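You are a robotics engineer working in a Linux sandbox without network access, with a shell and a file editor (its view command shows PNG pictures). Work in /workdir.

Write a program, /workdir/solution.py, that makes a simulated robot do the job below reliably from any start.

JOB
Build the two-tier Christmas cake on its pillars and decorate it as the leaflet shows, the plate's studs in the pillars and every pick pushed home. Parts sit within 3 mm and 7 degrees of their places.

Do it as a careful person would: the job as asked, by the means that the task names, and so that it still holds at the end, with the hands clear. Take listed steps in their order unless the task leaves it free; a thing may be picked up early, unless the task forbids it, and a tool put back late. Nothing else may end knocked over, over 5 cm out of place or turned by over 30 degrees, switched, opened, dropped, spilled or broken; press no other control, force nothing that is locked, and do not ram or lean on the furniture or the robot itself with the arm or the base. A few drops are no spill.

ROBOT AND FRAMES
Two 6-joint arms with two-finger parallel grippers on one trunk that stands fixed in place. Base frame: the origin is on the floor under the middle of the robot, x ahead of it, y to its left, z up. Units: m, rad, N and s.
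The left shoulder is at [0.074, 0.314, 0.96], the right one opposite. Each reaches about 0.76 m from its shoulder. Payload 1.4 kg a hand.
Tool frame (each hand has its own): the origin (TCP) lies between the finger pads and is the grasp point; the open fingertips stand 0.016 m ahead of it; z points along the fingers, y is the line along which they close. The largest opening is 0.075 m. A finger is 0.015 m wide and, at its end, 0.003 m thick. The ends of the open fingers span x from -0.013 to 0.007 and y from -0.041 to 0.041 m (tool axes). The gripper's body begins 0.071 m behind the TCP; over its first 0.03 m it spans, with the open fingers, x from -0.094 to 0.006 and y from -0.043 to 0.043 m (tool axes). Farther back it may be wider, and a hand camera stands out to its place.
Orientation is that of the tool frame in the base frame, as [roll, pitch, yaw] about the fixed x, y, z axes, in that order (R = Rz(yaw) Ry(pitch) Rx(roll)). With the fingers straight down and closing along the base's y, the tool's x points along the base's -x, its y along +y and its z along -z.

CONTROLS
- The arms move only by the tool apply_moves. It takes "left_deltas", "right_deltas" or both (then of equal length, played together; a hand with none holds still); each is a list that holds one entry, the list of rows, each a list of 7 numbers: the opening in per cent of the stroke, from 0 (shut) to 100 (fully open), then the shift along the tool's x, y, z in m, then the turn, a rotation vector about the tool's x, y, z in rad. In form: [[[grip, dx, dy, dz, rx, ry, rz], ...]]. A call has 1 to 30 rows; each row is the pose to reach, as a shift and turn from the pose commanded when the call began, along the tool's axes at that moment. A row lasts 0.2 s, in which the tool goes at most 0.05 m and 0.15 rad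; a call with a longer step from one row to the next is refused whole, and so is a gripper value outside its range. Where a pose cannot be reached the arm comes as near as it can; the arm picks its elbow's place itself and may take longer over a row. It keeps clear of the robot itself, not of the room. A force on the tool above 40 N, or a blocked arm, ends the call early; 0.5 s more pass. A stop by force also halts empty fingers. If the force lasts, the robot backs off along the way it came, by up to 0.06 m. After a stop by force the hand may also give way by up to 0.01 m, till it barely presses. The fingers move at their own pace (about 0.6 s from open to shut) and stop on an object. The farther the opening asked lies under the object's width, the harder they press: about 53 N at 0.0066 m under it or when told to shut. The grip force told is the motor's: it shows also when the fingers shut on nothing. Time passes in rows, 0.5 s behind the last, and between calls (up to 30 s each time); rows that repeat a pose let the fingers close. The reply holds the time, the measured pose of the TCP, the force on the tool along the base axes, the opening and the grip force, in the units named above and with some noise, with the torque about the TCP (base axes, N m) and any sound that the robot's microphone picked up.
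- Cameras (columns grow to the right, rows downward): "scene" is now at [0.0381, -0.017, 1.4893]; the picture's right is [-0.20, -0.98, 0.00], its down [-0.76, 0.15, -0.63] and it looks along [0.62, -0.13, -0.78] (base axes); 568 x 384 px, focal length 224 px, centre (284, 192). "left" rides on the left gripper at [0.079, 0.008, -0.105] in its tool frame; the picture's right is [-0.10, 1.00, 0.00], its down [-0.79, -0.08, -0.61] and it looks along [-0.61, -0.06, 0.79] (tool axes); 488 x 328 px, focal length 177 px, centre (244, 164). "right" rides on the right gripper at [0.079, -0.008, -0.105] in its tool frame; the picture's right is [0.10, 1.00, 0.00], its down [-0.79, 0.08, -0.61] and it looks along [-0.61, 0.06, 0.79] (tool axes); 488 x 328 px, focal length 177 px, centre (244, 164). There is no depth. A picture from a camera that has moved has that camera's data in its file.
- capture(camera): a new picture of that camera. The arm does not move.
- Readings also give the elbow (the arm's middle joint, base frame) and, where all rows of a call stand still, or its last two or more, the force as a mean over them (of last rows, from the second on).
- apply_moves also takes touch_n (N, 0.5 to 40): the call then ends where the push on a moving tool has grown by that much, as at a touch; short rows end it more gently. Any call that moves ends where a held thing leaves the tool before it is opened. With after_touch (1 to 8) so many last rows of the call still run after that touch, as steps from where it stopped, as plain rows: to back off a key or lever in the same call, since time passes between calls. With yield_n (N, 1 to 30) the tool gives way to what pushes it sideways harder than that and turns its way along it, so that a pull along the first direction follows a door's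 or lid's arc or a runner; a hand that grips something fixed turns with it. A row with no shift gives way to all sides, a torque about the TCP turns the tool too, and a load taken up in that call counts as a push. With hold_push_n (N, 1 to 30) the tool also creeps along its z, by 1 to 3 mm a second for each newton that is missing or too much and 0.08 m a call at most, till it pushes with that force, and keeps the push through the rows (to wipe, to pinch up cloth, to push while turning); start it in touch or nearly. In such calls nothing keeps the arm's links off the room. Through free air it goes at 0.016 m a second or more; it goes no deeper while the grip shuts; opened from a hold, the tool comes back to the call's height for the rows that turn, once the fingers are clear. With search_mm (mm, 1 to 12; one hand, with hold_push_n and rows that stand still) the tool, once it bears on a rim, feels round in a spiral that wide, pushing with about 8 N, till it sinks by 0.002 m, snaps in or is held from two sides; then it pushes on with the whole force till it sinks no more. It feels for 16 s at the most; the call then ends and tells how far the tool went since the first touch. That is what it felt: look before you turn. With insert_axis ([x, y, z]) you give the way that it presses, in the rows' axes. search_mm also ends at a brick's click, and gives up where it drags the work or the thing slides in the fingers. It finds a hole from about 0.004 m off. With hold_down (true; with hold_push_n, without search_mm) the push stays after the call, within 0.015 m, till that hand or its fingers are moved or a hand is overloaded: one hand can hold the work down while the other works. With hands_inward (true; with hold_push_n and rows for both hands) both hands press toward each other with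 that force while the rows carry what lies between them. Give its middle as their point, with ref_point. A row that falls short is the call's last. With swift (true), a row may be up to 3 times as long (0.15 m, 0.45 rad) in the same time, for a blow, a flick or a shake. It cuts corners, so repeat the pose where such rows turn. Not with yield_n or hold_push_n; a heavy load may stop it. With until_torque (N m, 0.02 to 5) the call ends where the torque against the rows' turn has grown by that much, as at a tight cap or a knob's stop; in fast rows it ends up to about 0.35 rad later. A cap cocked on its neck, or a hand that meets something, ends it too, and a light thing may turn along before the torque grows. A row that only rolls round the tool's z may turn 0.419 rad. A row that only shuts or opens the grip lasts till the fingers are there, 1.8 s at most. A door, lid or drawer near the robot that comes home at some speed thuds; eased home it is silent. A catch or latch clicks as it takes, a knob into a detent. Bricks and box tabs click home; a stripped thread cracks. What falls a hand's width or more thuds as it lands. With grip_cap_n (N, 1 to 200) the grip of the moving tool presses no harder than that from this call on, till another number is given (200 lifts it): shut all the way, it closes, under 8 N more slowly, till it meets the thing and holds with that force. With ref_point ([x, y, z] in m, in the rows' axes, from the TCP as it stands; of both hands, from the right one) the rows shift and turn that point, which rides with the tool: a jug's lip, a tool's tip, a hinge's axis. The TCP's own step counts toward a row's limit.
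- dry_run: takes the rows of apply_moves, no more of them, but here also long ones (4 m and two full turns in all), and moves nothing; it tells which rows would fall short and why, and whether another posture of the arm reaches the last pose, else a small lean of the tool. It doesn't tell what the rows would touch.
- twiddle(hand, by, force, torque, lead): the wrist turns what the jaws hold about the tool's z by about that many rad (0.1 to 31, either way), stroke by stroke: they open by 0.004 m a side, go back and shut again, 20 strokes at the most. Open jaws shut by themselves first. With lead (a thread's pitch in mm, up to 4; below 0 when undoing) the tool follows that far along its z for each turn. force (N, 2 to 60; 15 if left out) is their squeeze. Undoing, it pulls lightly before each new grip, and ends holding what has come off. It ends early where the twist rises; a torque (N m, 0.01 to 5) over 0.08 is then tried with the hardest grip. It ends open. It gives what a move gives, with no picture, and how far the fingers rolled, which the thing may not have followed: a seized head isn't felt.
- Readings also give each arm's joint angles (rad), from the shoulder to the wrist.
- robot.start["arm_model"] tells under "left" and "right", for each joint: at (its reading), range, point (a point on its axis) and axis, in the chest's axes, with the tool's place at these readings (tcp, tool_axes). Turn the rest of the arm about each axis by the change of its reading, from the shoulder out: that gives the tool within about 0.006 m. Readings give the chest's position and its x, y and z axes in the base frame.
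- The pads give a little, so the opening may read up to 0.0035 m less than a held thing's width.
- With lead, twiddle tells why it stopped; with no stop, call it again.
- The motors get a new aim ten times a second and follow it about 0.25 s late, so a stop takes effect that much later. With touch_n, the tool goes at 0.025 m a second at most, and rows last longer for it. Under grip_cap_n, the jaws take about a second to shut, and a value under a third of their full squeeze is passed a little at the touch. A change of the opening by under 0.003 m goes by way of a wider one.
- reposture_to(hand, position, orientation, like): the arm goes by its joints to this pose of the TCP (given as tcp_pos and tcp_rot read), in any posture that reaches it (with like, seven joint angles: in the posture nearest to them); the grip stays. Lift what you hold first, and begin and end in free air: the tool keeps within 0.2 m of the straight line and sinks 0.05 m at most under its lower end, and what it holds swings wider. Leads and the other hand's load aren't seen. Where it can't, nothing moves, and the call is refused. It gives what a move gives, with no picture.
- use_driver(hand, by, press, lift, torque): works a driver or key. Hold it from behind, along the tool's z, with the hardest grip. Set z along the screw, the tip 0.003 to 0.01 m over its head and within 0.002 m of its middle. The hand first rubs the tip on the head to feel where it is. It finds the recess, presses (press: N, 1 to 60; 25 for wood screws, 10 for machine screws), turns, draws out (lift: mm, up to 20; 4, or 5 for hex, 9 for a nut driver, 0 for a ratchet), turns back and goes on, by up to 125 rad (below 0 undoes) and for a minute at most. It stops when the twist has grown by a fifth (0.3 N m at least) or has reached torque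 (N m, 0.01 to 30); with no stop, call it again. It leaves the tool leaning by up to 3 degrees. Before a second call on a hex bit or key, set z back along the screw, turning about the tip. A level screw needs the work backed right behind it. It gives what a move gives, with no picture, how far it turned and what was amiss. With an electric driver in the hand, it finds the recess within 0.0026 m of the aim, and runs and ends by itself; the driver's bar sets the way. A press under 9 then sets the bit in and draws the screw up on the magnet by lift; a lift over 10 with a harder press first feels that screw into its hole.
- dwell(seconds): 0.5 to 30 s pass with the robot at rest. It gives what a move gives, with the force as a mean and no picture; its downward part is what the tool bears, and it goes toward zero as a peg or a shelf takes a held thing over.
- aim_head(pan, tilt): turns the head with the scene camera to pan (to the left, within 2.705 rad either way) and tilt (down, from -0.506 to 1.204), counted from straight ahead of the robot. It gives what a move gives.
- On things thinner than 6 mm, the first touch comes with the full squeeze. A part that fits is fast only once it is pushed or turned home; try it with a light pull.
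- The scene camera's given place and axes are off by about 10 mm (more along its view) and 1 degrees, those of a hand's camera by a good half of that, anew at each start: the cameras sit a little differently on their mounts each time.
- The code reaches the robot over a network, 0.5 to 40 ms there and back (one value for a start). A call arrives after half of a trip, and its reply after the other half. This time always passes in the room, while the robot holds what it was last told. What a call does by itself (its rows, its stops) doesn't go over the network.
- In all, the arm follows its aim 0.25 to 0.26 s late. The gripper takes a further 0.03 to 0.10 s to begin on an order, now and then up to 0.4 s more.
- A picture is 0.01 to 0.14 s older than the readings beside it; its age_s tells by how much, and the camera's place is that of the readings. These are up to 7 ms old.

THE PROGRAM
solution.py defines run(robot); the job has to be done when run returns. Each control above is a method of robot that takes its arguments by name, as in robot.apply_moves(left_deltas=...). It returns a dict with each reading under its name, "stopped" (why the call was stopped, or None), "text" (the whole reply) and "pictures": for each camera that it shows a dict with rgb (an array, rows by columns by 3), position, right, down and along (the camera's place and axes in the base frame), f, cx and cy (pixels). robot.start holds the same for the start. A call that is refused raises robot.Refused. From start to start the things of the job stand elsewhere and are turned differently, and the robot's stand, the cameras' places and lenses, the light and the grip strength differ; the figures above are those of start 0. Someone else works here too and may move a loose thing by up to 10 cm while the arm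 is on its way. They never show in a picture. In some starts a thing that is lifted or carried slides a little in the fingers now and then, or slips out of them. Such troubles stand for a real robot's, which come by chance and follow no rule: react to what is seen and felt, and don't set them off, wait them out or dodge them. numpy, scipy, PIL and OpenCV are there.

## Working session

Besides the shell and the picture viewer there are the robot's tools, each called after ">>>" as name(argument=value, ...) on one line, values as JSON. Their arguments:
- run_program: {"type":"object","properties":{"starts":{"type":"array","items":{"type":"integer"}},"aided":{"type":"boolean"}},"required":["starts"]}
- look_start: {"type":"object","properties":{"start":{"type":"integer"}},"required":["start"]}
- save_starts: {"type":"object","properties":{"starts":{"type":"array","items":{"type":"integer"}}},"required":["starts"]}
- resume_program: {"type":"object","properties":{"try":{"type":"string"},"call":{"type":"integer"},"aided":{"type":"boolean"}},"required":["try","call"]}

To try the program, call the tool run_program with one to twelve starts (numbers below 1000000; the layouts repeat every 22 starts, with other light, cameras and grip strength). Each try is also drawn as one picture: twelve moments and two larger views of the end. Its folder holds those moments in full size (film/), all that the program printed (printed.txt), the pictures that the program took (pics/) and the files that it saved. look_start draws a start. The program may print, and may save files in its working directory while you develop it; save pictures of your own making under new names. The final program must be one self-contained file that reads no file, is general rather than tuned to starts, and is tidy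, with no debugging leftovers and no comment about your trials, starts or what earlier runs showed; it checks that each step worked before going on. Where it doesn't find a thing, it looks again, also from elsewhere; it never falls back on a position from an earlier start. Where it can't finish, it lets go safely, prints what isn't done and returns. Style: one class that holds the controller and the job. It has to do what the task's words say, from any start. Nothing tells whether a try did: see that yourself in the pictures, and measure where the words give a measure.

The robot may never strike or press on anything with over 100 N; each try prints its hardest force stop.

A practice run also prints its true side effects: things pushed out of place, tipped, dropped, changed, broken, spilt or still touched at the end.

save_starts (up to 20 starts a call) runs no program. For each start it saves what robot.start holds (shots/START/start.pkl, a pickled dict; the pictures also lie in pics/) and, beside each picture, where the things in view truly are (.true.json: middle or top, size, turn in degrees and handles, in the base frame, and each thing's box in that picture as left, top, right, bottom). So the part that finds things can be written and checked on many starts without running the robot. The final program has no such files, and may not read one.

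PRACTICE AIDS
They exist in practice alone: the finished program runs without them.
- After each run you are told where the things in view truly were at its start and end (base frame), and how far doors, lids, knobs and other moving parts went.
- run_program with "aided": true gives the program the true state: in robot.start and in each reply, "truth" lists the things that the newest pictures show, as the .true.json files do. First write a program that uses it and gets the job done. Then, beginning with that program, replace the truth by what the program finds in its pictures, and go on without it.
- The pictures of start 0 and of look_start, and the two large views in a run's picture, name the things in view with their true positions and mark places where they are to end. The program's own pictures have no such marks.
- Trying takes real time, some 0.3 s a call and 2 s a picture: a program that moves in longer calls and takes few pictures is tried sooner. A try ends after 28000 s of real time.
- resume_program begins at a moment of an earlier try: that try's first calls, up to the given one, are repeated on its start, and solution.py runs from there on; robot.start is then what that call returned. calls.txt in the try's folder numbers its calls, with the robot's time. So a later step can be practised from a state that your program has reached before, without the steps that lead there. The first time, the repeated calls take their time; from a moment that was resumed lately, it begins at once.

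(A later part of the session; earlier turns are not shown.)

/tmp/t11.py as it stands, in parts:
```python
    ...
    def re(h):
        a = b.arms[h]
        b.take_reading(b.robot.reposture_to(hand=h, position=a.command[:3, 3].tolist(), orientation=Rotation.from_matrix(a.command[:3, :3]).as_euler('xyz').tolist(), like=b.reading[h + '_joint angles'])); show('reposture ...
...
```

>>> run_program(starts=[102], aided=true)

```text
start 102: the program ran to its end; ended at 38 s after 20 calls; force stops 0; side effects: none; picture: runs/055_start102/film.png
truly, at the start (base frame, m): large fruit cake middle [0.541, -0.016, 0.783], turned -95.0 degrees; cake pillar middle [0.629, 0.292, 0.817], turned -116.0 degrees; holly pick middle [0.495, 0.352, 0.773], turned -116.0 degrees; cake pillar middle [0.603, 0.238, 0.817], turned -116.0 degrees; holly pick middle [0.469, 0.3, 0.773], turned -76.0 degrees; cake pillar middle [0.577, 0.185, 0.817], turned -116.0 degrees; holly pick middle [0.442, 0.248, 0.773], turned -36.0 degrees; sugar fir tree middle [0.543, 0.301, 0.792], turned -116.0 degrees; separator plate middle [0.526, -0.436, 0.763], turned -103.0 degrees; small fruit cake middle [0.476, -0.247, 0.77], turned -121.0 degrees; snowflake topper middle [0.512, 0.238, 0.789], turned -116.0 degrees; pillar block middle [0.54, 0.269, 0.758], turned -116.0 degrees
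truly, at the end (base frame, m): large fruit cake middle [0.541, -0.016, 0.783], turned -95.0 degrees; cake pillar middle [0.629, 0.292, 0.817], turned -116.0 degrees; holly pick middle [0.495, 0.352, 0.773], turned -116.0 degrees; cake pillar middle [0.603, 0.238, 0.817], turned -116.0 degrees; holly pick middle [0.469, 0.3, 0.773], turned -76.0 degrees; cake pillar middle [0.577, 0.185, 0.817], turned -116.0 degrees; holly pick middle [0.442, 0.248, 0.773], turned -36.0 degrees; sugar fir tree middle [0.543, 0.301, 0.792], turned -116.0 degrees; separator plate middle [0.526, -0.436, 0.763], turned -103.0 degrees; small fruit cake middle [0.476, -0.247, 0.77], turned -121.0 degrees; snowflake topper middle [0.512, 0.238, 0.789], turned -116.0 degrees; pillar block middle [0.54, 0.269, 0.758], turned -116.0 degrees; two-tier fruitcake leaflet middle [0.813, -0.007, 0.873], turned -94.0 degrees
start 0.0 None [] [0.0 0.0 0.0 0.0 0.0 0.0] [0.0 0.0 0.0 0.0 0.0 0.0]
zero 1.2 None [] [-0.0 -0.1 0.0 0.0 0.0 0.0] [0.0 0.0 0.0 -0.0 -0.0 -2.0]
moved 13.1 None [] [1.8 -1.1 -1.0 6.4 8.9 -7.8] [2.4 -0.7 -0.7 3.6 10.0 7.8]
zero 14.2 None [] [1.8 -1.1 -1.0 6.4 8.9 -7.8] [2.2 -0.7 -0.7 3.6 10.0 7.8]
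reposture 14.9 None [] [1.9 -1.0 -1.0 7.0 8.9 -7.0] [2.2 -0.7 -0.7 3.6 10.0 7.8]
zero 16.0 None [] [1.9 -1.0 -1.0 7.0 8.9 -7.0] [2.0 -0.4 -0.8 3.6 10.0 7.8]
reposture 16.8 None [] [1.9 -1.0 -1.0 7.0 8.9 -7.0] [2.0 -0.4 -0.8 3.6 10.0 7.8]
zero 17.9 None [] [1.9 -1.0 -1.0 7.0 8.9 -7.0] [2.0 -0.4 -0.8 3.6 10.0 7.8]
reposture 18.6 None [] [2.1 -0.9 -0.9 7.0 8.9 -7.0] [2.0 -0.4 -0.8 3.6 10.0 7.8]
zero 19.7 None [] [2.1 -0.9 -0.9 7.0 8.9 -7.0] [2.0 -0.4 -0.8 3.6 8.0 7.8]
desync 19.7 None [] [16.2 -0.9 0.2 7.0 8.9 -7.0] [2.0 -0.4 -0.8 3.6 8.0 7.8]
reposture 20.5 None [] [-3.5 -2.0 -0.5 9.6 -19.1 -10.6] [1.9 -0.4 -0.8 3.6 8.0 7.8]
zero 21.6 None [] [-1.8 -1.2 -0.7 7.0 -12.1 -9.2] [1.9 -0.5 -0.8 3.6 8.0 7.8]
far 25.7 None [] [162.5 0.3 -139.7 -2.6 -10.1 -8.5] [1.8 -0.5 -0.7 3.6 8.0 7.8]
zero 26.9 None [] [169.7 0.6 -134.9 -4.2 13.9 -6.9] [1.8 -0.4 -0.7 3.6 8.0 7.8]
back 34.2 None [] [161.2 -1.0 -139.2 11.9 -10.1 2.3] [1.3 -0.2 -0.7 3.0 8.0 7.0]
zero 35.3 None [] [161.5 -1.4 -139.3 11.9 -8.1 2.3] [1.3 -0.2 -0.7 3.0 8.0 7.0]
reposture 36.5 None [] [2.6 1.1 -1.3 -9.4 7.0 -10.7] [1.2 -0.3 -0.7 3.0 8.0 7.0]
zero 37.7 None [] [2.1 0.6 -1.1 -6.2 6.9 -6.9] [1.2 -0.3 -0.7 3.0 8.0 7.0]
time: 37.7
left_tcp_pos: [0.5116, 0.2514, 1.0056]
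left_tcp_rot: [3.135, 0.7, -3.136]
left_force: [-2.6, 0.6, -1.1]
left_mean force: [-2.15, 0.12, -1.06]
left_moment: [0.03, -0.01, 0.05]
left_opening: 0.0749
left_finger_force: 0.0
left_joint angles: [0.131, 0.236, 0.0, 1.569, 0.642, 1.665, 0.105]
left_elbow: [0.1409, 0.2891, 1.2169]
right_tcp_pos: [0.5024, -0.2496, 0.9958]
right_tcp_rot: [3.136, 0.698, 3.136]
right_force: [-0.3, 0.3, -0.2]
right_mean force: [-1.3, -0.2, -0.31]
right_moment: [0.01, 0.07, -0.03]
right_opening: 0.0749
right_finger_force: 0.1
right_joint angles: [0.134, 0.202, 0.0, 1.649, 0.595, 1.656, 0.108]
right_elbow: [0.132, -0.29, 1.2189]
left joints allow a turn about the tool's z of: [2.094, -1.92]
right joints allow a turn about the tool's z of: [1.92, -2.094]
chest position: [-0.0, 0.0, 0.9599]
chest axes: [[1.0, 0.0, 0.0], [0.0, 1.0, 0.0], [0.0, 0.0, 1.0]]
head pan, tilt: [-0.112, 0.953]
```

```bash
cd /workdir; cat > /tmp/g3.py <<'E'
import glob,re,sys,collections
C=collections.Counter()
for f in sorted(glob.glob('/workdir/runs/05[12]_*/log.txt')):
    rows=[]
    for l in open(f):
        m=re.match(r'#\d+ c\d+ tip \[(.*?)\] lean \[.*?\] (\[.*?\]) (?:true (\[.*?\]))?',l)
        if m: rows.append((float(m.group(1).split()[2]),eval(m.group(2))[2],eval(m.group(3))[2] if m.group(3) else 0))
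        m=re.match(r'#\d+ c\d+ == (tree|holly|pillar|plate|snowflake)[ 123]* \[(.*?)\] (?:true (\[.*?\]))?',l)
        if m:
            k=next(i for i,r in enumerate(rows) if r[0]<-3.2); P=rows[k+1:]; C[m.group(1),len(P)]+=1
            if len(P)>1: print(f.split('/')[-2],m.group(1),P,m.group(2).split()[2],eval(m.group(3))[2] if m.group(3) else '')
        if ' == ' in l: rows=[]
print(sorted(C.items()))
E
python3 /tmp/g3.py; cat /tmp/f2.py
```

```text
051_start33 tree [(-17.4, 0.8, 0.845), (-18.9, 3.0, 0.839), (-18.8, 3.2, 0.837)] 0.7 0.843
051_start33 snowflake [(-17.7, 1.0, 0.978), (-20.0, 2.0, 0.975)] 0.0 0.975
051_start40 pillar [(-69.9, 3.3, 0.824), (-69.2, 9.3, 0.823), (-72.8, 15.6, 0.824)] 1.9 0.825
051_start40 plate [(-8.1, 5.9, 0.912), (-7.5, 5.1, 0.912), (-7.1, 3.9, 0.912)] 2.1 0.912
051_start46 holly [(-19.2, 0.6, 0.824), (-19.5, 1.6, 0.823)] 0.2 0.824
051_start46 snowflake [(-18.8, 1.2, 0.976), (-19.8, 1.0, 0.974)] 0.4 0.975
051_start48 tree [(-18.6, 0.1, 0.844), (-19.5, 5.8, 0.843)] 0.5 0.843
051_start48 holly [(-18.6, 1.4, 0.825), (-19.8, 1.5, 0.821)] -0.0 0.824
051_start48 holly [(-18.5, 2.7, 0.824), (-18.6, 0.5, 0.824), (-19.8, 0.9, 0.82)] 0.7 0.824
051_start48 plate [(-9.8, 0.2, 0.913), (-10.7, 4.9, 0.912)] -0.0 0.913
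051_start51 tree [(-17.8, 0.0, 0.845), (-19.3, -0.4, 0.843)] 0.8 0.843
051_start51 holly [(-17.6, 1.3, 0.826), (-19.6, 1.1, 0.823)] 0.2 0.824
051_start51 holly [(-19.1, 2.9, 0.822), (-18.9, 0.4, 0.824), (-20.7, 3.9, 0.821)] 0.7 0.824
051_start54 holly [(-18.2, 0.8, 0.826), (-19.9, 1.5, 0.822)] 0.3 0.824
051_start58 holly [(-19.0, 0.9, 0.823), (-19.7, 3.2, 0.822)] 0.4 0.824
051_start58 holly [(-19.2, 2.0, 0.824), (-19.2, 0.6, 0.822), (-19.5, 6.6, 0.823)] 0.4 0.824
051_start58 holly [(-18.6, -0.4, 0.824), (-20.0, 1.0, 0.822)] 0.2 0.824
051_start60 tree [(-19.0, 1.0, 0.843), (-19.6, 8.4, 0.843)] 0.7 0.843
051_start60 holly [(-17.5, 2.0, 0.825), (-19.3, 2.4, 0.822)] 0.5 0.824
051_start60 holly [(-18.3, 0.2, 0.824), (-19.3, 2.2, 0.822)] 0.6 0.824
051_start64 holly [(-19.1, 3.2, 0.823), (-19.2, 2.2, 0.823), (-19.2, 1.7, 0.819)] 0.6 0.824
051_start64 plate [(-9.6, 1.1, 0.913), (-10.2, 2.5, 0.913)] 0.2 0.913
052_start100 holly [(-18.4, 0.9, 0.825), (-19.8, 2.1, 0.822)] 0.5 0.824
052_start101 holly [(-19.1, 1.9, 0.823), (-19.4, 4.1, 0.821)] 0.3 0.824
052_start101 pillar [(-73.2, 2.2, 0.825), (-74.6, 6.5, 0.825)] -0.4 0.825
052_start102 tree [(-19.0, 0.8, 0.843), (-19.5, 7.9, 0.843)] 1.0 0.843
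052_start102 holly [(-19.2, 1.8, 0.823), (-19.3, 3.3, 0.822)] 0.7 0.824
052_start102 holly [(-19.1, 3.8, 0.822), (-19.1, 4.4, 0.821), (-19.1, 2.0, 0.82)] 0.4 0.824
052_start102 holly [(-18.4, 0.8, 0.825), (-19.4, 0.5, 0.823)] 0.6 0.824
052_start102 pillar [(-73.3, 4.0, 0.825), (-74.5, 7.0, 0.825)] 0.0 0.825
052_start102 pillar [(-73.2, 4.4, 0.825), (-69.4, 6.4, 0.824), (-74.4, 15.0, 0.825)] -0.0 0.825
052_start102 plate [(-9.7, 1.2, 0.913), (-10.1, 4.0, 0.913)] 0.3 0.912
052_start103 tree [(-19.2, 2.4, 0.843), (-19.6, 5.5, 0.842)] 0.5 0.843
052_start103 holly [(-19.0, 2.4, 0.824), (-19.5, 1.7, 0.822)] 0.7 0.824
052_start103 holly [(-19.0, 2.8, 0.824), (-19.5, 4.0, 0.822)] 0.0 0.824
052_start103 holly [(-17.9, 2.1, 0.823), (-20.8, 2.1, 0.819)] 0.9 0.824
052_start103 plate [(-9.4, 1.3, 0.913), (-10.4, 3.0, 0.913)] 0.2 0.913
052_start104 holly [(-18.7, 2.5, 0.824), (-19.9, 4.9, 0.821)] 0.4 0.824
052_start104 holly [(-18.0, -0.1, 0.826), (-19.8, 1.7, 0.821)] 0.6 0.824
052_start105 holly [(-18.9, -0.1, 0.825), (-19.6, 0.9, 0.822)] 0.0 0.824
052_start11 holly [(-19.2, 1.0, 0.824), (-19.8, 3.2, 0.822)] 0.4 0.824
052_start29 holly [(-18.8, 2.2, 0.824), (-19.6, 0.8, 0.821)] 0.7 0.824
052_start29 holly [(-16.1, 0.7, 0.827), (-18.2, 1.9, 0.823), (-19.6, 4.6, 0.82)] 0.4 0.824
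052_start29 plate [(-9.2, -0.8, 0.913), (-10.6, 3.5, 0.912)] -0.2 0.912
052_start40 holly [(-19.1, 2.0, 0.823), (-19.8, 3.2, 0.821)] 0.6 0.824
052_start40 plate [(-3.2, -1.1, 0.92), (-8.9, -1.1, 0.914), (-10.5, 4.1, 0.913)] 0.1 0.913
052_start40 snowflake [(-17.6, -0.9, 0.977), (-19.4, 0.9, 0.975)] 0.2 0.975
052_start47 holly [(-19.1, 2.3, 0.824), (-19.3, 2.1, 0.822)] 0.3 0.824
052_start47 holly [(-19.0, 1.9, 0.824), (-19.0, 1.9, 0.823), (-19.9, 0.5, 0.821)] 0.6 0.824
052_start58 holly [(-19.1, 2.6, 0.823), (-19.4, 5.2, 0.821)] 0.7 0.824
[(('holly', 0), 1), (('holly', 1), 37), (('holly', 2), 23), (('holly', 3), 7), (('pillar', 1), 63), (('pillar', 2), 2), (('pillar', 3), 2), (('plate', 1), 15), (('plate', 2), 5), (('plate', 3), 2), (('snowflake', 1), 15), (('snowflake', 2), 3), (('tree', 1), 16), (('tree', 2), 5), (('tree', 3), 1)]
import sys; sys.path.insert(0,'/workdir/dev')
exec(open('/workdir/dev/off.py').read())
CakeBuilder.say=lambda s,*a: print(' ',*['%.0f'%x if isinstance(x,float) else x for x in a],end='')
K=np.array([1e3,1e3,1e3,57.3,57.3])
for st in eval(sys.argv[1]):
    b=ideal(st); t0=time.time(); print(st,(b.world('cake')[:2,3]*1e3).round(),end='')
    b.reset('plate','cake',pose(PLATE_SEAT*MM),spread(1,1))
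    for n,h in zip(('tree','holly 1','holly 2','holly 3','pillar 1','pillar 2','pillar 3'),(CENTRE_HOLE,*HOLLY_HOLES,*PILLAR_SEATS)): b.reset(n,'cake',pose(h*MM),spread(1,1))
    try:
        s=b.plan_lift(); print(' ',(s*K).round().astype(int),end=''); low,high,end=b.plan_carry(s); print(' ',(high*K).round().astype(int),(end*K).round().astype(int)[3:],end='')
    except Trouble as e: print(e,end='')
    print(' %.0fs'%(time.time()-t0))
```

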